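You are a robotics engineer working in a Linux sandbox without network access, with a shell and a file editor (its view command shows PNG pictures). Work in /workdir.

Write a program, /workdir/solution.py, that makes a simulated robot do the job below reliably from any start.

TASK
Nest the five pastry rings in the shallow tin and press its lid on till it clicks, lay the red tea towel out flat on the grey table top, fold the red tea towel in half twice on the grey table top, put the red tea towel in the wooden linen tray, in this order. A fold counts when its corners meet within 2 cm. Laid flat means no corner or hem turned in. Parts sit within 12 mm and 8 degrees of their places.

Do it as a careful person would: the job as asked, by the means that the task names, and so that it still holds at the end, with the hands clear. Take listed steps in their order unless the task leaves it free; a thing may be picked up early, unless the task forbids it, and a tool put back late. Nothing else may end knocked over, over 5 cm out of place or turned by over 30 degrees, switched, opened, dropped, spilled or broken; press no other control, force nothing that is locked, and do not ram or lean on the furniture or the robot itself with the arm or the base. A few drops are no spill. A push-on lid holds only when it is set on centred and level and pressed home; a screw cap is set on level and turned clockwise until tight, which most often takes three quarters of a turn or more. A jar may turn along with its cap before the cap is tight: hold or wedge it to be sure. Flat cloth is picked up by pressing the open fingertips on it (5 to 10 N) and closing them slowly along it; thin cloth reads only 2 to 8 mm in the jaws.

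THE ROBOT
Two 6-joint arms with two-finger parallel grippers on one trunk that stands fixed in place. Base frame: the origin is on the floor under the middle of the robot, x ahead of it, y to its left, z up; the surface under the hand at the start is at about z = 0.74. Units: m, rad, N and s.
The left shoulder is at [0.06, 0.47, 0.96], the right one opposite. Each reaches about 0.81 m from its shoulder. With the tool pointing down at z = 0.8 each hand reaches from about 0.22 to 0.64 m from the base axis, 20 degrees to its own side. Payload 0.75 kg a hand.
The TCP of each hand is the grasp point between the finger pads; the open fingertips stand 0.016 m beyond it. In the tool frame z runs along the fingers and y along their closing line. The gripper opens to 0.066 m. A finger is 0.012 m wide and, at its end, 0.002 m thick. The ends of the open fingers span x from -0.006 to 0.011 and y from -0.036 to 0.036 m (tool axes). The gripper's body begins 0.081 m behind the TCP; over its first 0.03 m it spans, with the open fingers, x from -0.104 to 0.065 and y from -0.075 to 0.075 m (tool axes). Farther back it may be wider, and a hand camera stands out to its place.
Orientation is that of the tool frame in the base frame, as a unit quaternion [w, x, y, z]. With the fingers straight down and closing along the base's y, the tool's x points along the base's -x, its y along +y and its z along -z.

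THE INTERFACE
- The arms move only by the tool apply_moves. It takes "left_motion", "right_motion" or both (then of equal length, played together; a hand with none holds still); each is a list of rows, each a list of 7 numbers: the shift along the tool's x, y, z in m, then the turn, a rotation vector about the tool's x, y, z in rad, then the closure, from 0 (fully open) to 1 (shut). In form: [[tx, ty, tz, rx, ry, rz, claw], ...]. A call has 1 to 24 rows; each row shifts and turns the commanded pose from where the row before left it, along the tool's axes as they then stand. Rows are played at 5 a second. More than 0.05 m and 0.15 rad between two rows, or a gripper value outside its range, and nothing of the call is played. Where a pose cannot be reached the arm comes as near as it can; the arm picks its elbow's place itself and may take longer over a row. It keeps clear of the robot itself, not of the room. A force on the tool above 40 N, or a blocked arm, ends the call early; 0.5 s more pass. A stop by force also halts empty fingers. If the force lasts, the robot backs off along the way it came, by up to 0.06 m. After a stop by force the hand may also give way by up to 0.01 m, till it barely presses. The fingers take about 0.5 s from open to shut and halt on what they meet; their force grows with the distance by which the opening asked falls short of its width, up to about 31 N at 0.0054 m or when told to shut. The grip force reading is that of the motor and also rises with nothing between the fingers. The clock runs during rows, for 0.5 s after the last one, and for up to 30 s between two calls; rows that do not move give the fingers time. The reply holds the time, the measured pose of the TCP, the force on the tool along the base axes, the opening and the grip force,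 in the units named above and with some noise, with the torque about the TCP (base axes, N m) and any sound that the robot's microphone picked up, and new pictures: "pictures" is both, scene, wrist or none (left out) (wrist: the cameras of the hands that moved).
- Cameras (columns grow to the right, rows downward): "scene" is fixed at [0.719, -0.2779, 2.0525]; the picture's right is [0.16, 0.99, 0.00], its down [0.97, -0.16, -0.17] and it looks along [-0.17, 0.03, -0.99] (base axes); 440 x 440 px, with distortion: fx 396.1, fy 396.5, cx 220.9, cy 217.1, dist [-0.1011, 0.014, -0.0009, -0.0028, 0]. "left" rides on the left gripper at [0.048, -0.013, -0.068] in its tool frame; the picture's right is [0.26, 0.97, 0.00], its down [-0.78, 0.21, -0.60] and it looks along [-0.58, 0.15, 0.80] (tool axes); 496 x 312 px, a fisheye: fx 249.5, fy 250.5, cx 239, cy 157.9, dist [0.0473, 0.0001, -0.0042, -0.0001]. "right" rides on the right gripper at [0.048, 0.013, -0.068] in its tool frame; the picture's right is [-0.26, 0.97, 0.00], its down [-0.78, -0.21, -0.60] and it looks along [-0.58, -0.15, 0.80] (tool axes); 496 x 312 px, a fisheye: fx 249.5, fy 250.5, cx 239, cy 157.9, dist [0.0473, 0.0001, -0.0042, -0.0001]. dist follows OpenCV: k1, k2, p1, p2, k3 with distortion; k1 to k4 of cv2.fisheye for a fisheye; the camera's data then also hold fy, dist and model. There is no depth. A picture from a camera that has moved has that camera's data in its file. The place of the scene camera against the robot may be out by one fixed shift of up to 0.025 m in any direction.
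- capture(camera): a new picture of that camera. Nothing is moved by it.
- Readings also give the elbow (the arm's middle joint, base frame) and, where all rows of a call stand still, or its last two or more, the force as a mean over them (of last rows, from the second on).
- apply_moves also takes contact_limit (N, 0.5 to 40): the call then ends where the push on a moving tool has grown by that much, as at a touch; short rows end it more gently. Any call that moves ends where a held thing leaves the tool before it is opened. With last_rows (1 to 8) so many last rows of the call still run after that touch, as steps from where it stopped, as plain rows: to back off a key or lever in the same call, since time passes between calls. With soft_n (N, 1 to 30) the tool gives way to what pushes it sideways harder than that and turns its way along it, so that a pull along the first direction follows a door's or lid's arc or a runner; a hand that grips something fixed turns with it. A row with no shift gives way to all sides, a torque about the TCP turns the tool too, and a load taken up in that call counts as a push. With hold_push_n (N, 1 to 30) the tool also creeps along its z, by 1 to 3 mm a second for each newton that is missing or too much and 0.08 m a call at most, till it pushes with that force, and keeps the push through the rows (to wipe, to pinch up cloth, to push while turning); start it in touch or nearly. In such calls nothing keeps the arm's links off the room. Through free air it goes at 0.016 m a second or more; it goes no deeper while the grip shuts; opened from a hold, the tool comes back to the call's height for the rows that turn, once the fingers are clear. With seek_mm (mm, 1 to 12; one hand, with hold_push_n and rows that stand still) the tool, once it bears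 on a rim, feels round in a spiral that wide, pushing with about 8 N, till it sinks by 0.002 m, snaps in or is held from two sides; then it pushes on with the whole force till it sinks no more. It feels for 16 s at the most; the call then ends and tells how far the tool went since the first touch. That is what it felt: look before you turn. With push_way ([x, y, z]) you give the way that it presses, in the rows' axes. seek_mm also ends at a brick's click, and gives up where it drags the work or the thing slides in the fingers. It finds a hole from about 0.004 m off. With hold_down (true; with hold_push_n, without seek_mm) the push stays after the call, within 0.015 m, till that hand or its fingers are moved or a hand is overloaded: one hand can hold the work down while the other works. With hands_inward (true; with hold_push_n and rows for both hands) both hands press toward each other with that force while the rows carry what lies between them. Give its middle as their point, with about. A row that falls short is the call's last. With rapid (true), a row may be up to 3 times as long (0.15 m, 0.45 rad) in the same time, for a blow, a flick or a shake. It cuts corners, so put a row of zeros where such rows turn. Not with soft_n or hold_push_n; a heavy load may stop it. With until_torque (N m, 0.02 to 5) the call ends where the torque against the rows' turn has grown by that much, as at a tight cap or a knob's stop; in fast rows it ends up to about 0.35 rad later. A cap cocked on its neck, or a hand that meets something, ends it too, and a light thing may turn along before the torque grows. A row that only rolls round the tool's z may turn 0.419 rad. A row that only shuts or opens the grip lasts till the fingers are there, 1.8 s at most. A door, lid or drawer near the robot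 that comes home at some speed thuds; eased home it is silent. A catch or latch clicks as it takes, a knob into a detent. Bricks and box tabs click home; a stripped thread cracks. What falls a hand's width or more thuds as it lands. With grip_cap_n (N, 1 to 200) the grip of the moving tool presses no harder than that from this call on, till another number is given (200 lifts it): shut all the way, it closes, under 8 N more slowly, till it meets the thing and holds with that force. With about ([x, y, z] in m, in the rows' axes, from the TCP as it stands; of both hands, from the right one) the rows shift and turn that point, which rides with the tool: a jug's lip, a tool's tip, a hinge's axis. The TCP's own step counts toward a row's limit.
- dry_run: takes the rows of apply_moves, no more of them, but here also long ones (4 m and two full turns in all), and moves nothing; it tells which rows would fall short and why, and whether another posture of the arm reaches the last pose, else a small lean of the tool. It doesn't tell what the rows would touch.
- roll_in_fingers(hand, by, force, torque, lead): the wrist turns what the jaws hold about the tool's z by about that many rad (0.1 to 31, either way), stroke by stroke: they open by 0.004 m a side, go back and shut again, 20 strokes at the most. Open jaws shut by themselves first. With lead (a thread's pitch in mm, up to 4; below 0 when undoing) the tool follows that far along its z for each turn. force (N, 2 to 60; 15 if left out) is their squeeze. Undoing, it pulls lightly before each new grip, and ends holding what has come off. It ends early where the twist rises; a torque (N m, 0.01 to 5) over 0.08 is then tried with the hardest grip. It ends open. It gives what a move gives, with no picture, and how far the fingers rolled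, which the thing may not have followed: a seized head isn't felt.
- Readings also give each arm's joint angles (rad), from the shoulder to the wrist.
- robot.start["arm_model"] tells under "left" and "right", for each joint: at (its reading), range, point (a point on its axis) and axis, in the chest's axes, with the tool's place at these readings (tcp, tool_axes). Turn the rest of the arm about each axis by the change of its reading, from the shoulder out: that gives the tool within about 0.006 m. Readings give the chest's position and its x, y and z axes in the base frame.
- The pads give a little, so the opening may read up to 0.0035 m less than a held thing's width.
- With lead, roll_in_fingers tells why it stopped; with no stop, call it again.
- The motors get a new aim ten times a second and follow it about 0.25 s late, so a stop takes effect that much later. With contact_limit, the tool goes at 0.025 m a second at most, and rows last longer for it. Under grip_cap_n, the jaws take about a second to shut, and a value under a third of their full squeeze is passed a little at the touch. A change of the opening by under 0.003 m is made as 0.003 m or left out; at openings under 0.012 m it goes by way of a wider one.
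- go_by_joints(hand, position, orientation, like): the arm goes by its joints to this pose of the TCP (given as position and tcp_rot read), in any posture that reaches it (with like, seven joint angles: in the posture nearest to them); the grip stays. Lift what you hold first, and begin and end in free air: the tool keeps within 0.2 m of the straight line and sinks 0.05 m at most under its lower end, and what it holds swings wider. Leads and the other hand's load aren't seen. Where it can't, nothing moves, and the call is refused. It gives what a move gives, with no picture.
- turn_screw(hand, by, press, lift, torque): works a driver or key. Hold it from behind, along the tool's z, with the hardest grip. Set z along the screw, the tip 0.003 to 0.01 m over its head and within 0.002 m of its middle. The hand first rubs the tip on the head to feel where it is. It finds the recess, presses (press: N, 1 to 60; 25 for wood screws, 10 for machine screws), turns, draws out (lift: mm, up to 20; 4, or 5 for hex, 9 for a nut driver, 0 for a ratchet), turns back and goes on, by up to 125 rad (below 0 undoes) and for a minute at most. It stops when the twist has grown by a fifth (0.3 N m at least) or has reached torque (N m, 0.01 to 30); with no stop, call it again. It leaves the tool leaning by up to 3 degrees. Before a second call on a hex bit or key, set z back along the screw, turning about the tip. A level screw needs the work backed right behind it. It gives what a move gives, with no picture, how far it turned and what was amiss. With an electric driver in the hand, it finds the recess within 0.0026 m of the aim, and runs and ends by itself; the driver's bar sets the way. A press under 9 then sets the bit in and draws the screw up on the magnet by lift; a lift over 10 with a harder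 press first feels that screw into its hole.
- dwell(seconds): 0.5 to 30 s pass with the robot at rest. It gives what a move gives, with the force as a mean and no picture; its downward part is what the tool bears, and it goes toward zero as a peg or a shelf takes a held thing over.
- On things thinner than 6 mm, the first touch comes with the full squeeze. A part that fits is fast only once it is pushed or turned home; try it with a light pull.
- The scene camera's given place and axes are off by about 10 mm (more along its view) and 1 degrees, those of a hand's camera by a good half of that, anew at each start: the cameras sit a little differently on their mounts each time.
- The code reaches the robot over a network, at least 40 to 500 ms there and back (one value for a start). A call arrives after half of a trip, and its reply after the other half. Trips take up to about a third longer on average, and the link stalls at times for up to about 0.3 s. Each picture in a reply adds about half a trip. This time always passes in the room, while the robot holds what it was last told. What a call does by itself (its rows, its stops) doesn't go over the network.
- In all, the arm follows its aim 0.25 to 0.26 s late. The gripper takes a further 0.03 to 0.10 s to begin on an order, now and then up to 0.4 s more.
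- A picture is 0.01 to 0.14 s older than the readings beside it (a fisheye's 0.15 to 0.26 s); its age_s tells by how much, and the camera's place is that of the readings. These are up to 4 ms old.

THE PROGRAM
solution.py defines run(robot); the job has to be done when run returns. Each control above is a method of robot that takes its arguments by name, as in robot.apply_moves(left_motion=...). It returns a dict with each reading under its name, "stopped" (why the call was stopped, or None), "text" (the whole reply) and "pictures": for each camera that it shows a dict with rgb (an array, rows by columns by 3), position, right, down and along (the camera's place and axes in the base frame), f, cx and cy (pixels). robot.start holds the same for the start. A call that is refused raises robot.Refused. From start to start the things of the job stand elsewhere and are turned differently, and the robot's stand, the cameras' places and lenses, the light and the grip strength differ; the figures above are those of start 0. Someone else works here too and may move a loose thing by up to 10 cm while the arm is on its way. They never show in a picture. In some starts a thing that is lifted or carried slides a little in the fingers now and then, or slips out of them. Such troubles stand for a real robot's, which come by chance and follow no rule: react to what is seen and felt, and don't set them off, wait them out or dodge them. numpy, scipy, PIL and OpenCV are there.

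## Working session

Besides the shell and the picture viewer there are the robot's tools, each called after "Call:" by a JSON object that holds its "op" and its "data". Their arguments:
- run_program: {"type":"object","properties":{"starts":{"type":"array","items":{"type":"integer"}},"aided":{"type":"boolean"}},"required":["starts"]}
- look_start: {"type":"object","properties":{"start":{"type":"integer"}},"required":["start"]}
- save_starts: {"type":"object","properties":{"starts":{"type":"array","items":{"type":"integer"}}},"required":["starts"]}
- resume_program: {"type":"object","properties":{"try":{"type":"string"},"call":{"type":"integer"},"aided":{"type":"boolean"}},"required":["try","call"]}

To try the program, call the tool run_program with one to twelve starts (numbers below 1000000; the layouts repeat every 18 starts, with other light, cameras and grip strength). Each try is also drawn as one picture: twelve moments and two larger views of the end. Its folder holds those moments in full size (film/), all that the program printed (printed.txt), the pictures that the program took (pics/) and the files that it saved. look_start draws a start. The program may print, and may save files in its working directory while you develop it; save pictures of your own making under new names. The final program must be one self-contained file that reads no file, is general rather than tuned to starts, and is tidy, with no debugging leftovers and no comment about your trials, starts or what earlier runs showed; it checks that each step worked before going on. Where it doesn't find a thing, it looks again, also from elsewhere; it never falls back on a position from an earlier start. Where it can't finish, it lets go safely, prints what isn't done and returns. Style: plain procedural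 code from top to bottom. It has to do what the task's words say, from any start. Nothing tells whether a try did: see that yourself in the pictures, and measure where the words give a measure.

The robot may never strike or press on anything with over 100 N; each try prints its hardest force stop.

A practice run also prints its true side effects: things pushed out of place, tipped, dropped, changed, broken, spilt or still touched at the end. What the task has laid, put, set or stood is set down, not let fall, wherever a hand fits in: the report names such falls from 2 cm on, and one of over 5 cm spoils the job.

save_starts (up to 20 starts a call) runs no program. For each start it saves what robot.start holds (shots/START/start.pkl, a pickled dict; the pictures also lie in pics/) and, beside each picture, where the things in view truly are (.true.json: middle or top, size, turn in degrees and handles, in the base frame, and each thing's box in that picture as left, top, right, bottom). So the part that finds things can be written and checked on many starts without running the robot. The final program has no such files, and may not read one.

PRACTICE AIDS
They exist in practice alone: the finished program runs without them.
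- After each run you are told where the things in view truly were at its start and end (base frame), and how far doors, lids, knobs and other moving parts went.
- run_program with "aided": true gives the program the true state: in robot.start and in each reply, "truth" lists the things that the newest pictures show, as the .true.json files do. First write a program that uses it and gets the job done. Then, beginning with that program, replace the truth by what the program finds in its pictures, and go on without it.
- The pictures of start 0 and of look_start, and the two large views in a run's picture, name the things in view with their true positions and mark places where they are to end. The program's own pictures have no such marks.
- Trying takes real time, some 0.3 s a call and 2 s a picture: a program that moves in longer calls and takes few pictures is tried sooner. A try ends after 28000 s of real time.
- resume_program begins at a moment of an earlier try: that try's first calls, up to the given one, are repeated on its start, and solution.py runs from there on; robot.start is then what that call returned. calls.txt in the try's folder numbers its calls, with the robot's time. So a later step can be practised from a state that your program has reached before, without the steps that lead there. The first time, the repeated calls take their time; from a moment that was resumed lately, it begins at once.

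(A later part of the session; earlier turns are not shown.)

View /workdir/v/a.png

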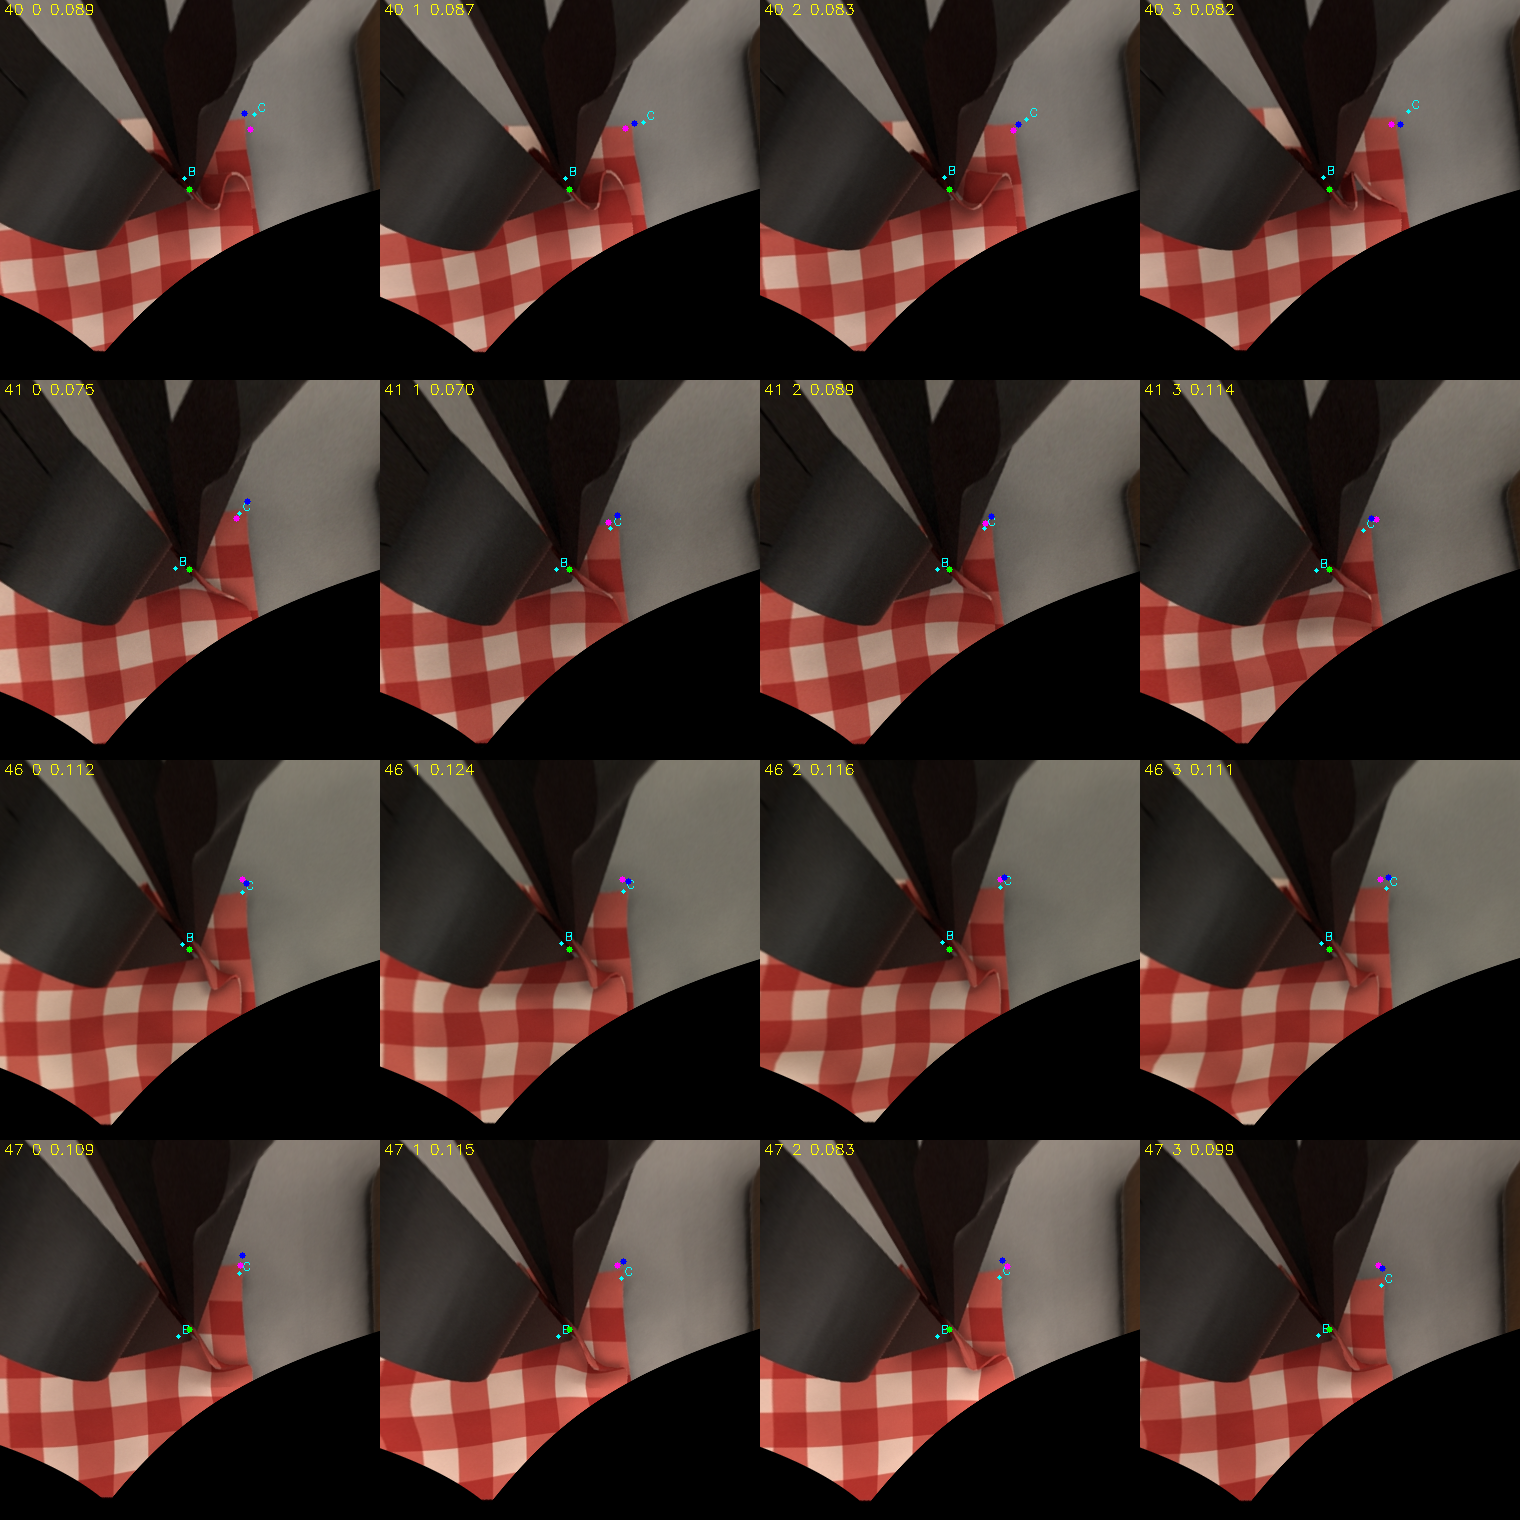

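```bash
cd /workdir && ls src exp | head -120 && wc -l src/*.py && cat build.sh && cat src/85_fold.py
```

```text
exp:
base0.py
base1.py
cloth0.py
cloth1.py
cloth2.py
cloth3.py
cloth4.py
cloth5.py
cloth6.py
cloth7.py
dev.py
e1.py
e10.py
e11.py
e12.py
e13.py
e14.py
e15.py
e16.py
e17.py
e18.py
e19.py
e2.py
e20.py
e21.py
e22.py
e23.py
e24.py
e25.py
e26.py
e27.py
e28.py
e29.py
e3.py
e30.py
e31.py
e32.py
e33.py
e34.py
e35.py
e36.py
e4.py
e40.py
e41.py
e42.py
e43.py
e44.py
e5.py
e50.py
e51.py
e52.py
e53.py
e54.py
e55.py
e56.py
e57.py
e58.py
e59.py
e6.py
e60.py
e61.py
e62.py
e63.py
e64.py
e65.py
e66.py
e67.py
e68.py
e69.py
e7.py
e70.py
e71.py
e72.py
e73.py
e74.py
e75.py
e8.py
e9.py
f2.py
g2.py
h2.py
k2.py
m2.py
n1.py
n2.py
n3.py
qf.py
view.py
w1.py

src:
10_base.py
20_motion.py
30_camera.py
40_calib.py
45_table.py
50_round.py
60_nest.py
70_cloth.py
80_towel.py
85_fold.py
  163 src/10_base.py
  185 src/20_motion.py
  113 src/30_camera.py
  141 src/40_calib.py
   67 src/45_table.py
  232 src/50_round.py
  472 src/60_nest.py
  371 src/70_cloth.py
  123 src/80_towel.py
  176 src/85_fold.py
 2043 total
#!/bin/bash
# build.sh [exp main]  -> solution.py
cd /workdir
if [ -n "$1" ]; then cat $(ls src/[0-8]*.py) exp/dev.py "$@" > solution.py; else cat src/*.py > solution.py; fi
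cat $(ls src/[0-8]*.py) exp/dev.py > lib.py
python3 -m py_compile solution.py


# ---------------------------------------------------------------- folding the towel and putting it away

def laying_pose(h, point, ahead, share=1.0):
    """The pose of a hand that has taken its corner this share of the way over. The hand turns as the corner does,
    and ends leaning so that its outer finger rises as it opens."""
    lean = rot(np.radians(10 * share) * np.cross(level(ahead + 45 * SIDE[h]), UP))
    return handiest(h, [(tilt / 20 + (90 - twist) / 8,
                         posed(point, lean @ hand_axes(ahead + S['facing'][h] + twist * SIDE[h] * share, tilt)), [])
                        for tilt in range(0, 50, 5) for twist in (90, 80, 70)])


def stripes_at(h, hems):
    """The first stripes of a far corner in the order of match_print, from those at its end and at its side."""
    return [hems if h == 'left' else hems[::-1]]


def take_over(length, lower):
    """Draw the held edge in and take it over the far one. lower: the first stripes of the far corners that have any.
    Returns the heading of the fold and the far corners."""
    across = at_height(tips('left') - tips('right'), 0)
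    ahead, half = heading(across) - 90, norm(across) / 2 + 0.002
    way, middle = level(ahead), (tips('left') + tips('right')) / 2
    rise = 0.625 * length - 0.054
    back = middle - (min(tips(h)[0] for h in HANDS) - 0.215) * way
    carry([(*((middle + back) / 2)[:2], TABLE + rise / 2, ahead), (*back[:2], TABLE + rise, ahead),
           (*back[:2], TABLE + 0.77 * rise, ahead)], half, speed=0.15)
    pairs('drawn in'); mark('drawn in')  # dev
    reach = 0.64 * length
    starts = {h: tips(h) for h in HANDS}
    poses = {h: [laying_pose(h, at_height(starts[h] + share * (reach - 0.033) * way, TABLE + z), ahead, share)
                 for share, z in ((0.25, 0.72 * rise), (0.5, 0.59 * rise), (0.78, 0.09))] for h in HANDS}
    reply = travel(poses, speed=0.12, rest=2, pictures='wrist')
    check_hold()
    guesses = {h: at_height(starts[h] + reach * way + 0.032 * level(ahead + 90 * SIDE[h]), CLOTH_TOP) for h in HANDS}
    keep('half over ' + S['tag'], [look(h, reply) for h in HANDS])  # dev
    found = {h: match_print(look(h, reply), guesses[h], ahead - 135 * SIDE[h], CLOTH_TOP, stripes_at(h, hems), 0.04)
             for h, hems in lower.items()}
    print('far corners', {h: (round(float(f[0]), 3), mm(f[1]), mm(f[1] - guesses[h]), round(f[2])) for h, f in found.items()}); pairs('half over')  # dev
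    return ahead, {h: found[h][1] if h in found else guesses[h] + found['right'][1] - guesses['right'] for h in HANDS}


def set_down(ahead, corners, upper, lower, height):
    """Set the held corners on the far ones, and shift them until the checks of both layers agree."""
    inward = {h: ahead - 135 * SIDE[h] for h in HANDS}
    aims = {h: at_height(corners[h] + TAIL * level(inward[h]) - 0.003 * level(ahead), TABLE + height) for h in HANDS}
    travel({h: [laying_pose(h, aims[h] - 0.012 * level(ahead) + 0.04 * UP, ahead, 0.95)] for h in HANDS}, speed=0.12)
    for attempt in range(4):
        settle_both({h: laying_pose(h, aims[h] + 0.009 * UP, ahead) for h in HANDS}, within=0.002, speed=0.06)
        bear_down({h: laying_pose(h, aims[h], ahead) for h in HANDS}, 3)
        check_hold()
        misses = {}
        for h in upper:
            view, pin = look(h), tips(h)
            below = match_print(view, corners[h], inward[h], pin[2] - 0.004, stripes_at(h, lower[h]), 0.008)
            above = match_print(view, pin - TAIL * level(inward[h]), inward[h], pin[2], stripes_at(h, upper[h]), 0.018, pin)
            misses[h] = at_height(below[1] - above[1], 0)
            keep('down %s %d' % (S['tag'], attempt), [dict(view, below=below, above=above, pin=pin)])  # dev
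            print('down', h, 'z', mm(pin[2] - TABLE), 'off', mm(pin - aims[h])[:2], 'below %.3f' % below[0], mm(below[1] - corners[h])[:2], 'above %.3f' % above[0], mm(above[1] - pin)[:2], round(above[2] - inward[h]), 'miss', mm(misses[h])[:2])  # dev
        misses.setdefault('left', misses['right'])
        pairs('down'); mark('down')  # dev
        if max(norm(miss) for miss in misses.values()) < 0.003 or attempt == 3:
            break
        travel({h: [(tool(h)[0] + 0.009 * UP, tool(h)[1])] for h in HANDS}, speed=0.06)
        aims = {h: at_height(tips(h) + misses[h], aims[h][2]) for h in HANDS}


def unroll(ahead):
    """Open with the inner fingers pinning the cloth, then comb the curled corners out with them and pat them flat."""
    width, out = 0.036, {h: level(ahead + 45 * SIDE[h]) for h in HANDS}
    pins = {h: tool(h) for h in HANDS}
    across = {h: R[:, 1] * np.sign(R[:, 1] @ out[h]) for h, (p, R) in pins.items()}
    widths = np.linspace(0, width, 6)[1:]
    play({h: [(S['command'][h][0] + w / 2 * across[h], S['command'][h][1]) for w in widths] for h in HANDS},
         {h: [claw_for(w) for w in (*widths[1:], width)] for h in HANDS})
    pairs('opened'); snap('opened ' + S['tag'], *HANDS)  # dev
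    pins = {h: (p + width / 2 * across[h], R) for h, (p, R) in pins.items()}
    settle_both({h: (p + 0.007 * UP, R) for h, (p, R) in pins.items()}, within=0.002, speed=0.06)
    travel({h: [(p + 0.007 * UP + 0.033 * out[h], R)] for h, (p, R) in pins.items()}, speed=0.05)
    pairs('combed'); snap('combed ' + S['tag'], *HANDS)  # dev
    bear_down({h: (p + 0.033 * out[h], R) for h, (p, R) in pins.items()}, 4)
    pairs('patted')  # dev
    travel({h: [(tool(h)[0] + 0.06 * UP, tool(h)[1])] for h in HANDS})


def first_fold(corners):
    """Take the near edge of the flat towel over to the far one."""
    S['tag'] = 'fold 1'  # dev
    near = grip_corners({h: (corners[k], -45 * SIDE[h], 0) for k, h in enumerate(HANDS)}, {'left': -135, 'right': 135})
    end, side = match_print(S['close up']['right'], near['right'], 45, CLOTH_TOP, [(0, 0), (0, 0.5), (0.5, 0), (0.5, 0.5)], 0.01)[3]
    S['stripes'] = end, side
    print('stripes', end, side); pairs('scraped 1'); mark('scraped 1')  # dev
    upper = {'left': (end, 0.5 - side), 'right': (end, side)}
    lower = {'left': (0.5 - end, 0.5 - side), 'right': (0.5 - end, side)}
    ahead, far = take_over(TOWEL[0], lower)
    set_down(ahead, far, upper, lower, 0.005)
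    unroll(ahead)
    pairs('FOLD1'); mark('fold 1'); S['tag'] = 'after 1'  # dev
    see_corners({h: (far[h], ahead - 135 * SIDE[h], 0) for h in HANDS})  # dev
    return (far['left'] + far['right']) / 2 - TOWEL[0] / 4 * level(ahead), ahead


def find_folded(guess, ahead):
    """The middle of the folded towel, the heading of its edges that lies nearest to ahead, and its size."""
    rest_hand('left')
    views = table_views([(guess[0] + 0.05, guess[1] + 0.03, 20), (guess[0] - 0.05, guess[1] - 0.03, 0)], 0.33)
    keep('folded', views)  # dev
    outline = towel_outline(chart(views, guess - 0.26, guess + 0.26, TABLE + 0.008, 0.002))
    (x, y), size, angle = cv2.minAreaRect((1000 * outline[:, :2]).astype(np.float32))
    quarter = round((ahead - angle) / 90)
    size = np.array(size)[::-1 if quarter % 2 else 1] / 1000
    print('folded', round(x), round(y), size, angle + 90 * quarter)  # dev
    return np.array([x / 1000, y / 1000, CLOTH_TOP]), angle + 90 * quarter, size


def turn_folded(middle, ahead, goal, way, radius):
    """Turn the folded towel on the table until it has its middle at the goal and its heading ahead has become way."""
    for _ in range(3):
        turn_on_table(middle, goal, way - ahead, radius)
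        middle, found, size = find_folded(goal, way)
        ahead = found if size[0] < size[1] else found + 90 * np.sign(ahead - way)
        pairs('turned')  # dev
        if abs(ahead - way) < 12 and norm(middle - goal) < 0.035:
            return middle, ahead, size
    raise Trouble('the folded towel could not be turned')


def second_fold(middle, ahead):
    """Turn the doubled towel so that its right edge is near, and take that over to the far one."""
    S['tag'] = 'fold 2'  # dev
    middle, across, size = turn_folded(middle, ahead, np.array([0.44, S['lane'] + 0.045, CLOTH_TOP]), -82, 0.105)
    mark('turned')  # dev
    ahead = across + 90
    grip_corners({h: (middle - size[1] / 2 * level(ahead) - SIDE[h] * size[0] / 2 * level(across) + 0.005 * UP * (h == 'left'),
                      ahead - 45 * SIDE[h], -30) for h in HANDS}, {'left': -135, 'right': -45})
    pairs('scraped 2'); mark('scraped 2')  # dev
    side, end = S['stripes']
    upper, lower = {'right': (end, 0.5 - side)}, {'right': (0.5 - end, side)}
    ahead, far = take_over(TOWEL[1], lower)
    set_down(ahead, far, upper, lower, 0.008)
    unroll(ahead)
    stack('FOLD2'); mark('fold 2'); S['tag'] = 'after 2'  # dev
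    see_corners({'right': (far['right'], ahead + 135, 0)})  # dev
    return (far['left'] + far['right']) / 2 - TOWEL[1] / 4 * level(ahead), ahead


def put_away(middle, ahead):
    """Turn the towel's spine to the tray, draw the tray back, and lift the towel into it by the spine."""
    h, width, lift = 'right', 0.058, 0.1
    yaw = (S['tray home'][1] + 90) % 180 - 90
    middle, inward, size = turn_folded(middle, ahead, np.array([0.41, S['lane'] + 0.05, CLOTH_TOP]), yaw + 90, 0.095)
    stack('spun'); mark('spun')  # dev
    for _ in range(3):
        astray = S['tray home'][0][1] - S['tray'][0][1]
        if abs(astray) < 0.015:
            break
        draw_tray(S['tray'], astray)
        S['tray'] = find_tray()
    for _ in range(3):
        middle, inward, size = find_folded(middle, inward)
        if scrape({h: pinching_pose(h, middle - (size[0] / 2 + 0.004 - width / 2) * level(inward), inward, -90)},
                  {h: level(inward)}, width):
            break
        release([h])
    else:
        raise Trouble('the folded towel could not be pinched up')
    stack('gripped'); mark('gripped')  # dev
    yaw = (S['tray'][1] + 90) % 180 - 90
    start, end = tips(h), S['tray'][0] - 0.052 * level(yaw + 90)
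    travel({h: [reaching(h, at_height(start + t * (end - start), TABLE + z), yaw)
                for t, z in ((0.06, lift), (0.45, lift), (0.82, 0.9 * lift), (0.95, 0.045), (1.0, 0.022))]}, speed=0.1)
    work_jaws([h], [0.05] * 4)
    travel({h: [(tool(h)[0] + 0.08 * UP, tool(h)[1])]}, speed=0.1)
    stack('TRAY'); mark('in tray')  # dev
    keep('tray', table_views([(*S['tray'][0][:2], 0)], 0.3))  # dev
```

```bash
cd /workdir && cat src/80_towel.py
```

```text
# ---------------------------------------------------------------- spreading the towel

HALF_GRIP = 0.146           # half the distance of the hands that hold a short edge by its corners
TAIL = 0.046                # how far from its tip a corner is pinched


def table_views(places, distance=0.33):
    return [look_from({'right': overhead_pose('right', at_height(place, TABLE), distance, yaw)})['right']
            for *place, yaw in places]


def find_tray():
    for shift in (0.0, 0.06):
        views = table_views([(0.42, -0.58, 0), (0.52 - shift, -0.42 - shift, 10), (0.33 + shift, -0.36 - shift, 10)])
        tray = find_slab(TRAY, views, (0.1, -0.9), (0.8, -0.05))
        if tray:
            print('tray', tray[:2])  # dev
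            return tray
    raise Trouble('the linen tray was not found')


def draw_tray(tray, distance):
    """Draw the tray so far to the left (or, below 0, to the right) with the fingertips inside its leading wall."""
    middle, yaw, _ = tray
    way = level(yaw + 90) * np.sign(level(yaw + 90)[1] * distance)
    start = at_height(middle + (TRAY[1] / 2 - 0.025) * way, TABLE + 0.017)
    end = start + 0.017 * way + [0, distance, 0]
    first, last = (reaching('right', point, 0) for point in (start, end))
    fly('right', first, 0.84, claw=1)
    travel({'right': [reaching('right', start + 0.017 * way, 0), last]}, speed=0.06)
    travel({'right': [(last[0] - 0.008 * way, last[1]), (last[0] - 0.008 * way + 0.07 * UP, last[1])]}, speed=0.1)


def clear_lane():
    """Choose where the towel is to lie, beside the board, and draw the tray out of the way."""
    left = min(*slab_corners(S['board'])[:, 1], S['things']['tin'][0][1] - 0.036, 0.11)
    S['lane'] = left - 0.03 - TOWEL[1] / 2
    S['tray home'] = S['tray'] = find_tray()
    for _ in range(3):
        overlap = slab_corners(S['tray'])[:, 1].max() - (S['lane'] - TOWEL[1] / 2 - 0.045)
        if overlap < 0:
            return
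        draw_tray(S['tray'], -overlap - 0.014)
        S['tray'] = find_tray()
    raise Trouble('the tray would not move aside')


def survey_lane():
    y = S['lane']
    views = table_views([(0.32, y + 0.08, 10), (0.62, y + 0.1, 30), (0.64, y - 0.1, 10), (0.36, y - 0.08, 0)], 0.3)
    S['charted'] = views  # dev
    return views, chart(views, (0.16, y - 0.3), (0.84, y + 0.26), step=0.002)


def draw_out_corners(corners):
    """Draw the two near corners of the crumpled towel apart so that they lie flat."""
    for h in ('right', 'left'):
        tip, inward, _ = see_corners({h: (corners[h], -45 * SIDE[h], 0)})[h]
        corners[h] = np.array([0.248, S['lane'] + 0.16 * SIDE[h], CLOTH_TOP])
        slide({h: (tip + 0.022 * level(inward), corners[h] + 0.022 * level(inward))})
        if h == 'right':
            move(h, *overhead_pose(h, corners[h], 0.19, 0))


def swing_out(near):
    """Swing the hanging towel away from the robot, and draw it back until it lies flat with its near edge here."""
    y, far, room = S['lane'], near + 0.40, 0.5
    while slack('left', *reaching('left', np.array([far, y + HALF_GRIP, TABLE + 0.49]), 45, room)) < 0.14:
        far -= 0.005
    carry([(0.32, y, TABLE + 0.15, 0)], HALF_GRIP)
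    carry([(far - 0.28, y, TABLE + 0.51, 0)], HALF_GRIP, room, rest=8)
    stroke = [(0.19, 0.51), (0.095, 0.505), (0.008, 0.495), (0.0, 0.49), (0.003, 0.47), (0.02, 0.41), (0.06, 0.34), (0.11, 0.28)]
    sweep([(far - back, y, TABLE + z, 0) for back, z in stroke], HALF_GRIP, room)
    towel_truth('swung far %.3f' % far)  # dev
    carry([(near + 0.13, y, TABLE + 0.13, 0), (near + 0.045, y, TABLE + 0.05, 0), (near + 0.03, y, TABLE + 0.03, 0),
           (near + 0.04, y, TABLE + 0.02, 0)], HALF_GRIP, speed=0.12)
    release()


def smooth_near_corners(near):
    """Stroke the near corners outward to take out what the pinch has left."""
    found = see_corners({h: (np.array([near, S['lane'] + 0.165 * SIDE[h], CLOTH_TOP]), -45 * SIDE[h], 0) for h in HANDS})
    spare = np.clip(TOWEL[1] - norm(found['left'][0] - found['right'][0]), 0, 0.04)
    towel_truth('spare %.3f' % spare)  # dev
    if spare > 0.008:
        starts = {h: tip + 0.025 * level(way) for h, (tip, way, _) in found.items()}
        slide({h: (start, start + [0, (spare / 2 + 0.006) * SIDE[h], 0]) for h, start in starts.items()}, force=4)


def measure_flat(plan):
    """The four corners of the towel, from the near left one round, and whether it lies flat between them."""
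    outline = towel_outline(plan)
    found = [find_corner(plan, outermost(outline, way + 180), way, 0.03) for way in (-45, 45, 135, -135)]
    corners = np.array([tip for tip, _, _ in found])
    sides = norm(corners - np.roll(corners, -1, axis=0))
    filled = [on_chart(plan, tip + np.array([[0.011], [0.015]]) * level(way)).min() for tip, way, _ in found]
    area = len(outline) * plan['step'] ** 2 / TOWEL.prod()
    print('flat?', corners[:, :2].round(3).tolist(), 'sides', sides.round(3), 'filled', np.round(filled, 2), 'area %.2f' % area, 'scores', np.round([f[2] for f in found], 2))  # dev
    return corners, bool(np.all(sides > TOWEL[[1, 0, 1, 0]] - 0.025) and min(filled) > 0.4 and area > 0.94)


def spread_towel():
    """Lay the towel out flat. Returns its corners."""
    S['tag'] = 'flatten'  # dev
    views, plan = survey_lane()
    near = np.clip(find_back(views) - TOWEL[0] - 0.035, 0.225, 0.25)
    for _ in range(3):
        outline = towel_outline(plan)
        corners = {h: outermost(outline, 135 * SIDE[h]) for h in HANDS}
        if norm(corners['left'] - corners['right']) < 0.28:
            draw_out_corners(corners)
        grip_corners({h: (corners[h], -45 * SIDE[h], 0) for h in HANDS}, {'left': 45, 'right': -45})
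        swing_out(near)
        smooth_near_corners(near)
        rest_hand('left')
        _, plan = survey_lane()
        towel_truth('flat near %.3f' % near)  # dev
        corners, flat = measure_flat(plan)
        if flat:
            return corners
    raise Trouble('the towel would not lie flat')
```

```bash
cd /workdir && cat src/70_cloth.py
```

```text
# ---------------------------------------------------------------- seeing the towel

TOWEL = np.array([0.51, 0.35])
CHECK = 0.039               # one red and one white stripe of its print
CLOTH_TOP = TABLE + 0.003


def cloth_pixels(view, points, step):
    """For points of a level plane: whether this picture shows them, and whether it shows the towel there."""
    uv = project(view, points)
    t, light = sample(view['tint'], uv), np.exp(sample(view['shade'], uv)[..., 1]) - 25
    redness = cv2.GaussianBlur(t[..., 0] + 0.6 * t[..., 1], (0, 0), 0.0008 / step)
    seen = sample(view['free'], uv) > 0.99
    red = cv2.morphologyEx(((redness > 0.33) & seen & (t[..., 1] > -0.45)).astype(np.uint8), cv2.MORPH_OPEN, disc(1))
    near = seen & (cv2.dilate(red, disc(int(0.022 / step))) > 0)
    grey = near & (np.abs(redness) < 0.04)
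    table = np.percentile(light[grey], 60) if grey.any() else 0
    pale = near & (redness > 0.05) & (t[..., 1] > -0.17) & (light > 1.06 * table)
    cloth = cv2.morphologyEx(((red > 0) | pale).astype(np.uint8), cv2.MORPH_CLOSE, disc(int(0.004 / step)))
    cloth = cv2.morphologyEx(ndimage.binary_fill_holes(cloth).astype(np.uint8), cv2.MORPH_OPEN, disc(int(0.002 / step)))
    dark = cv2.dilate(((light < 0.45 * table) & (cloth == 0)).astype(np.uint8), disc(2))
    return seen & (dark == 0), cloth


def chart(views, low, high, z=CLOTH_TOP, step=0.001):
    """A map of a level plane: 1 on the towel, 0 off it and 0.5 where no picture tells."""
    points = plane(low, high, z, step)
    total, weights = 0.5e-9, 1e-9
    for view in views:
        seen, cloth = cloth_pixels(view, points, step)
        ray = view['place'] - points
        weight = seen * (ray[..., 2] / norm(ray) ** 3) ** 2
        total, weights = total + weight * cloth, weights + weight
    return dict(points=points, step=step, cloth=(total / weights).astype(np.float32))


def on_chart(plan, points):
    return sample(plan['cloth'], ((points[..., :2] - plan['points'][0, 0, :2]) / plan['step'])[..., ::-1], 0.5)


def find_corner(plan, guess, inward, radius=0.04):
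    """The towel's corner near this place that opens about this way: its tip, its middle heading and a score."""
    plan = dict(plan, cloth=cv2.GaussianBlur(plan['cloth'], (0, 0), 0.0015 / plan['step']))
    along = np.arange(0.004, 0.05, 0.003)[:, None]

    def score(tip, first, last):
        total = 0
        for way, side in ((first, 90), (last, -90)):
            hem = tip[..., None, :] + along * level(way)
            for offset in (0.003, 0.012, -0.003, -0.012):
                total = total + np.sign(offset) * on_chart(plan, hem + offset * level(way + side)).mean(-1) / 4
        return total

    tips = plane(guess - radius, guess + radius, plan['points'][0, 0, 2], 0.003).reshape(-1, 3)
    ways = inward + np.arange(-48, 49, 8)
    scores = np.array([score(tips, way - 45, way + 45) for way in ways])
    i, j = np.unravel_index(scores.argmax(), scores.shape)
    start = np.r_[1000 * tips[j, :2], ways[i] - 45, ways[i] + 45]
    fit = minimize(lambda x: 2e-4 * (x[3] - x[2] - 90) ** 2 - score(at_height(x / 1000, 0), x[2], x[3]), start,
                   method='Nelder-Mead', options=dict(initial_simplex=np.r_[[start], start + 3 * np.eye(4)], xatol=0.1))
    keep_chart(plan, [(at_height(fit.x / 1000, tips[0, 2]), fit.x[2:].mean(), -fit.fun)])  # dev
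    return at_height(fit.x / 1000, tips[0, 2]), fit.x[2:].mean(), -fit.fun


def match_print(view, guess, inward, z, choices, radius, pin=None):
    """The corner whose checks fit the picture best: its misfit, its tip, its middle heading and its first stripes.
    choices: for both hems, anticlockwise, whether the first stripe along the other one is red (0) or white (0.5).
    With a pin, only the top layer just within that point counts, and the corner is where it would lie flat."""
    step, size = 0.001, 0.06 if pin is None else 0.1
    points = plane(guess - radius - size, guess + radius + size + step / 2, z, step)
    pixels = project(view, points)
    weight = (sample(view['free'], pixels) > 0.99).astype(np.float32)
    if pin is not None:
        away = (points - pin)[..., :2]
        weight *= (away @ level(inward)[:2] > 0.004) * np.exp(-0.5 * (norm(away) / 0.03) ** 2)
    red = np.clip(sample(view['tint'][..., 0] + 0.6 * view['tint'][..., 1], pixels) / 0.5, 0, 1.4)
    patch = plane((-size, -size), (size + step / 2,) * 2, 0, step)
    best = (np.inf,)
    for way in inward + np.arange(-12, 13, 3):
        u, v = (patch @ level(way + side) for side in (-45, 45))
        window = (np.minimum(u, v) > -0.015) & (np.maximum(u, 0) + np.maximum(v, 0) < size) if pin is None else np.minimum(u, v) > 0.002
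        window = (window & (norm(patch) < size)).astype(np.float32)
        for stripes in choices:
            a, b = ((w / CHECK + first) % 1 < 0.5 for w, first in zip((u, v), stripes))
            model = cv2.GaussianBlur(((0.2 + 0.8 * (a | b) + 0.4 * (a & b)) * (np.minimum(u, v) > 0)).astype(np.float32), (0, 0), 1)
            misfit = sum(cv2.matchTemplate(weight * image, window * kernel, cv2.TM_CCORR) for image, kernel in
                         ((red ** 2 - 0.15, 1), (red, -2 * model), (1, model ** 2)))
            misfit = 0.15 + misfit / (window.sum() if pin is None else max(weight.sum(), 1))
            i, j = np.unravel_index(misfit.argmin(), misfit.shape)
            if misfit[i, j] < best[0]:
                best = (misfit[i, j], points[i + len(patch) // 2, j + len(patch) // 2], way, stripes)
    misfit, tip, way, stripes = best
    if pin is not None:
        tip = at_height(pin + rot_z(np.radians(inward - way)) @ (tip - pin), z)
    return misfit, tip, way, stripes


def towel_outline(plan):
    """The points of the largest patch of towel on a map."""
    labels, count = ndimage.label(plan['cloth'] > 0.6)
    sizes = np.bincount(labels.ravel())[1:]
    if not count or sizes.max() * plan['step'] ** 2 < 0.01:
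        raise Trouble('the towel was not found')
    return plan['points'][labels == 1 + sizes.argmax()]


def outermost(points, way):
    return points[np.argmax(points @ level(way))]


def find_back(views):
    """How far ahead the table top is clear: up to the first shadow and edge that run across it."""
    points = plane((0.66, -0.32), (0.86, 0.04), TABLE, 0.002)
    shade = mosaic(views, points, lambda view: view['shade'][..., 2])
    edges = np.median(np.abs(shade[4:] - shade[:-4]) * (shade[4:] * shade[:-4] > 0), axis=1)
    return points[2 + np.argmax(np.r_[edges[:-1] > 0.045, True]), 0, 0] + 0.018


# ---------------------------------------------------------------- handling cloth

PAD = np.array([PAD_X, 0.0, TIP])       # the middle between the fingertips, in the tool's axes
REST = {'left': (np.array([0.30, 0.24, 0.97]), hand_axes(-40)), 'right': (np.array([0.30, -0.40, 0.97]), hand_axes(20))}


def tips(h):
    p, R = tool(h)
    return p + R @ PAD


def posed(point, R):
    """The tool pose with the fingertips at this point."""
    return point - R @ PAD, R


def leaning(point, yaw, toward, degrees):
    """The tool pose with the fingertips at this point, swung toward a heading."""
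    return posed(point, rot(np.radians(degrees) * np.cross(level(toward), UP)) @ hand_axes(yaw))


def reaching(h, point, yaw, room=0.1):
    """The tool pose with the fingertips at this point and this heading, leaning no more than the joints' room needs."""
    outward, best = level(heading(point - shoulder(h))), (-np.inf, None)
    near = norm((point - shoulder(h))[:2]) < 0.6 and point[0] < 0.3
    for tilt in np.radians(np.arange(0, 112, 2)):
        z = np.sin(tilt) * (level(180) if near and point[2] < 0.9 else outward) - np.cos(tilt) * UP
        y = unit(np.cross(level(yaw), z))
        R = np.array([np.cross(y, z), y, z]).T
        best = max(best, (slack(h, point - R @ PAD, R), (point - R @ PAD, R)), key=lambda choice: choice[0])
        if best[0] > room:
            break
    return best[1]


def rest_hand(h):
    fly(h, REST[h], 0.9, claw=0)


def overhead_pose(h, point, distance, yaw):
    """A pose from which the hand's camera sees a point as nearly from straight above as the arm allows."""
    choices = []
    for turn in (0, -20, 20, -40, 40):
        for tilt in range(-25, 41, 5):
            R = hand_axes(yaw + turn, tilt)
            choices.append((abs(turn) / 40 + (tilt + 25) / 20, (viewing(h, point, R, distance), R), []))
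    return handiest(h, choices)


def look_from(poses):
    reply = fly_both(poses, 0.83, claw=0, rest=2, pictures='wrist')
    return {h: look(h, reply) for h in poses}


def corner_in(view, guess, inward, z=CLOTH_TOP):
    S['charted'] = view  # dev
    return find_corner(chart([view], guess - 0.11, guess + 0.11, z), guess, inward)


def see_corners(guesses):
    """Each hand looks closely at a corner, given as (place, heading inward, heading of the hand)."""
    S['close up'] = look_from({h: overhead_pose(h, place + 0.02 * level(inward), 0.19, yaw)
                               for h, (place, inward, yaw) in guesses.items()})
    keep(S.get('tag'), S['close up'].values())  # dev
    return {h: corner_in(S['close up'][h], place, inward, place[2]) for h, (place, inward, _) in guesses.items()}


def bear_down(poses, force):
    """Lower the aims below these poses until each tool bears so many newtons more than in free air.
    The soft joints would let the fingertips slide away from the shoulder, so the aims also come in."""
    aims, lowering = {h: p.copy() for h, (p, R) in poses.items()}, list(poses)
    for _ in range(10):
        travel({h: [(aims[h], poses[h][1])] for h in lowering}, speed=0.07)
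        for h in list(lowering):
            missing = min(force + 3.5 - S['reading'][h + '_contact_force'][2], 8)
            outward = at_height(aims[h] - shoulder(h), 0)
            if missing < 1.5 or h in S['adrift']:
                lowering.remove(h)
            else:
                astray = at_height(tips(h) - poses[h][0] - poses[h][1] @ PAD, 0)
                aims[h] = aims[h] - 0.6 * astray - missing * (0.0006 * unit(outward) + (0.0002 + 0.003 * outward @ outward) * UP)
        if not lowering:
            break
    return aims


def slide(strokes, force=5):
    """Press the shut fingertips on the cloth and draw it along the table, each hand from a start to an end."""
    ways = {h: [reaching(h, start + t * (end - start), 0) for t in (0.0, 0.5, 1.0)] for h, (start, end) in strokes.items()}
    fly_both({h: (way[0][0] + 0.03 * UP, way[0][1]) for h, way in ways.items()}, 0.81, claw=1)
    aims = bear_down({h: way[0] for h, way in ways.items()}, force)
    travel({h: [(p + aims[h] - way[0][0], R) for p, R in way[1:]] for h, way in ways.items()}, speed=0.08)
    travel({h: [(tool(h)[0] + 0.04 * UP, tool(h)[1])] for h in ways})


def work_jaws(hands, widths):
    """Take the fingers through these openings, one a row. The hands stir a little so that no row waits."""
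    stirs = [0.001 * (k % 2) * UP for k in range(len(widths))][::-1]
    play({h: [(S['command'][h][0] + stir, S['command'][h][1]) for stir in stirs] for h in hands},
         {h: [claw_for(w) for w in widths] for h in hands})


def squeeze(hands):
    """Fingers that halt early on cloth are opened a little and shut again until they hold it firmly."""
    for _ in range(3):
        weak = [h for h in hands if S['reading'][h + '_grip_force'] < 14]
        if not weak:
            break
        work_jaws(weak, [max(0.0035, *(gap(h) + 0.0005 for h in weak))] * 2)
        work_jaws(weak, [0.0] * 2)


def has_cloth(h):
    return 0.0008 < gap(h) < 0.012


def pinching_pose(h, point, inward, side):
    """The fingertips round this point, closing along a heading; the hand leans along the ridge if it has to."""
    choices = []
    for tilt in range(-40, 46, 5):
        p, R = posed(point, hand_axes(inward + side, tilt))
        choices.append((abs(tilt) / 20, (p, R), [p - 0.012 * UP, p - [0.012, 0, 0]]))
    return handiest(h, choices)


def fingertips(h, inward):
    """The ends of the outer and the inner finger."""
    across = tool(h)[1][:, 1] * np.sign(tool(h)[1][:, 1] @ inward) * (gap(h) / 2 + 0.001)
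    return tips(h) - across, tips(h) + across


def rocked(pose, inward, angle):
    """A pose turned about its fingertips; a positive angle lowers the outer finger."""
    R = rot(angle * np.cross(inward, UP)) @ pose[1]
    return pose[0] + (pose[1] - R) @ PAD, R


def set_fingers(poses, inward, width, force):
    """Press the open fingertips down so that both bear. Returns by how much the inner one stands higher."""
    def rock(angles):
        play({h: [rocked(S['command'][h], inward[h], angle)] for h, angle in angles.items()})
        return {h: np.array(fingertips(h, inward[h]))[:, 2] for h in poses}

    fly_both({h: (p + 0.045 * UP, R) for h, (p, R) in poses.items()}, 0.81, claw=claw_for(width))
    settle_both({h: (p + 0.025 * UP, R) for h, (p, R) in poses.items()})
    bear_down(poses, force)
    on_outer = rock({h: 0.06 for h in poses})
    heights = rock({h: -0.12 for h in poses})
    steps = {h: heights[h][1] - on_outer[h][0] for h in poses}
    for _ in range(4):
        misses = {h: (steps[h] + 0.0002 + heights[h][0] - heights[h][1]) / (width + 0.002) for h in poses}
        if max(np.abs(list(misses.values()))) < 0.005:
            break
        heights = rock(misses)
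    return steps


def scrape(poses, inward, width):
    """Pinch up all layers at an edge: the inner finger pins them, the outer one pushes their hems along the table.
    Returns whether every hand holds cloth."""
    steps = set_fingers(poses, inward, width, 7)
    pins = {h: fingertips(h, inward[h])[1] for h in poses}
    start, lead = dict(S['command']), {h: 0.003 * inward[h] for h in poses}
    widths = np.linspace(width, 0.012, 11)
    for first in (1, 6):
        paths = {}
        for h in poses:
            step = np.clip(steps[h], 0.0, 0.005)
            paths[h] = [rocked((start[h][0] + lead[h] + inward[h] * (width - w) / 2, start[h][1]), inward[h],
                               step / (max(w, 0.016) + 0.002) - step / (width + 0.002)) for w in widths[first:first + 5]]
            paths[h].append((paths[h][-1][0] - 0.001 * UP, paths[h][-1][1]))
        if play(paths, {h: [claw_for(w) for w in widths[first - 1:first + 5]] for h in poses})['stopped']:
            return False
        for h in poses:
            lead[h] = lead[h] + 0.7 * ((pins[h] - fingertips(h, inward[h])[1]) @ inward[h]) * inward[h]
    work_jaws(poses, [0.0, 0.0])
    squeeze(poses)
    S['adrift'].clear()
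    travel({h: [posed(tips(h) + 0.025 * UP, R)] for h, (p, R) in poses.items()}, speed=0.08)
    print('scraped', mm(list(steps.values())), [(h, gap(h), S['reading'][h + '_grip_force']) for h in poses])  # dev
    return all(has_cloth(h) for h in poses)


def grip_corners(guesses, facing):
    """Both hands pinch up a near corner across its diagonal. Returns the corners as they lay."""
    width = 0.054
    for _ in range(6):
        found = see_corners(guesses)
        print('corners', S.get('tag'), seen(found)); pairs(S.get('tag'))  # dev
        guesses = {h: (at_height(tip, guesses[h][0][2]), *guesses[h][1:]) for h, (tip, _, _) in found.items()}
        too_near = {h: tip + 0.05 * level(way) for h, (tip, way, _) in found.items() if tip[0] < 0.232}
        if too_near:
            slide({h: (start, start + [0.255 - found[h][0][0], 0, 0]) for h, start in too_near.items()})
        elif scrape({h: pinching_pose(h, at_height(tip, CLOTH_TOP) + (width / 2 - 0.004) * level(way), way, facing[h] + 45 * SIDE[h])
                     for h, (tip, way, _) in found.items()}, {h: level(way) for h, (_, way, _) in found.items()}, width):
            S['facing'] = facing
            return {h: tip for h, (tip, _, _) in found.items()}
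        else:
            release()
    raise Trouble('a corner of the towel could not be pinched up')


def turn_on_table(middle, goal, turn, radius):
    """Two fingertips press the folded towel and turn it (degrees) while its middle slides to a goal."""
    def pose(h, t):
        across = 105 + (t - 0.5) * turn
        place = at_height(middle + [1 - (1 - t) ** 2, t ** 3, 0] * (goal - middle), CLOTH_TOP)
        return reaching(h, place + SIDE[h] * (radius + min(0.002, 0.01 * t)) * level(across), across - 100 + 20 * SIDE[h])

    fly_both({h: (pose(h, 0)[0] + 0.04 * UP, pose(h, 0)[1]) for h in HANDS}, 0.81, claw=1)
    stages = np.linspace(0, 1, int(abs(turn) / 35) + 2)
    for first, last in zip(stages, stages[1:]):
        ways = {h: [pose(h, t) for t in np.linspace(first, last, 5)] for h in HANDS}
        aims = bear_down({h: way[0] for h, way in ways.items()}, 6)
        travel({h: [(p + aims[h] - way[0][0], R) for p, R in way[1:]] for h, way in ways.items()}, speed=0.08)
    travel({h: [(tool(h)[0] + 0.04 * UP, tool(h)[1])] for h in HANDS})


def holding_poses(marks, half, room):
    """Poses of both hands that hold an edge, for marks (x, y, z and the heading across the edge) of its middle."""
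    return {h: [reaching(h, np.array(middle) + half * level(ahead + 90 * SIDE[h]), ahead + S['facing'][h], room)
                for *middle, ahead in marks] for h in HANDS}


def check_hold():
    if not all(has_cloth(h) for h in HANDS):
        raise Trouble('the towel slipped out of the fingers')


def carry(marks, half, room=0.1, **options):
    """Take the edge that both hands hold through these marks, the hands ending twice half apart."""
    across = tips('left') - tips('right')
    marks = np.array([[*(tips('left') + tips('right')) / 2, heading(across) - 90], *marks])
    dense = np.concatenate([np.linspace(a, b, int(max(norm(b[:3] - a[:3]) / 0.04, abs(b[3] - a[3]) / 15)) + 2)[1:]
                            for a, b in zip(marks, marks[1:])])
    travel(holding_poses(dense, half, room), **{'speed': 0.2, **options})
    check_hold()


def sweep(marks, half, room):
    """Take the held edge through these marks quickly, one a row."""
    paths = {}
    for h, poses in holding_poses(marks, half, room).items():
        q = [read_joints(h)] + [joints_for(h, *pose) for pose in poses]
        paths[h] = [forward(h, b + friction_lead(h, b, (b - a) / 0.01)) for a, b in zip(q, q[1:])]
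    play(paths, rapid=True)


def release(hands=HANDS):
    jaws({h: 0.05 for h in hands}, rows=3)
    travel({h: [(tool(h)[0] + 0.08 * UP, tool(h)[1])] for h in hands}, speed=0.12)
```

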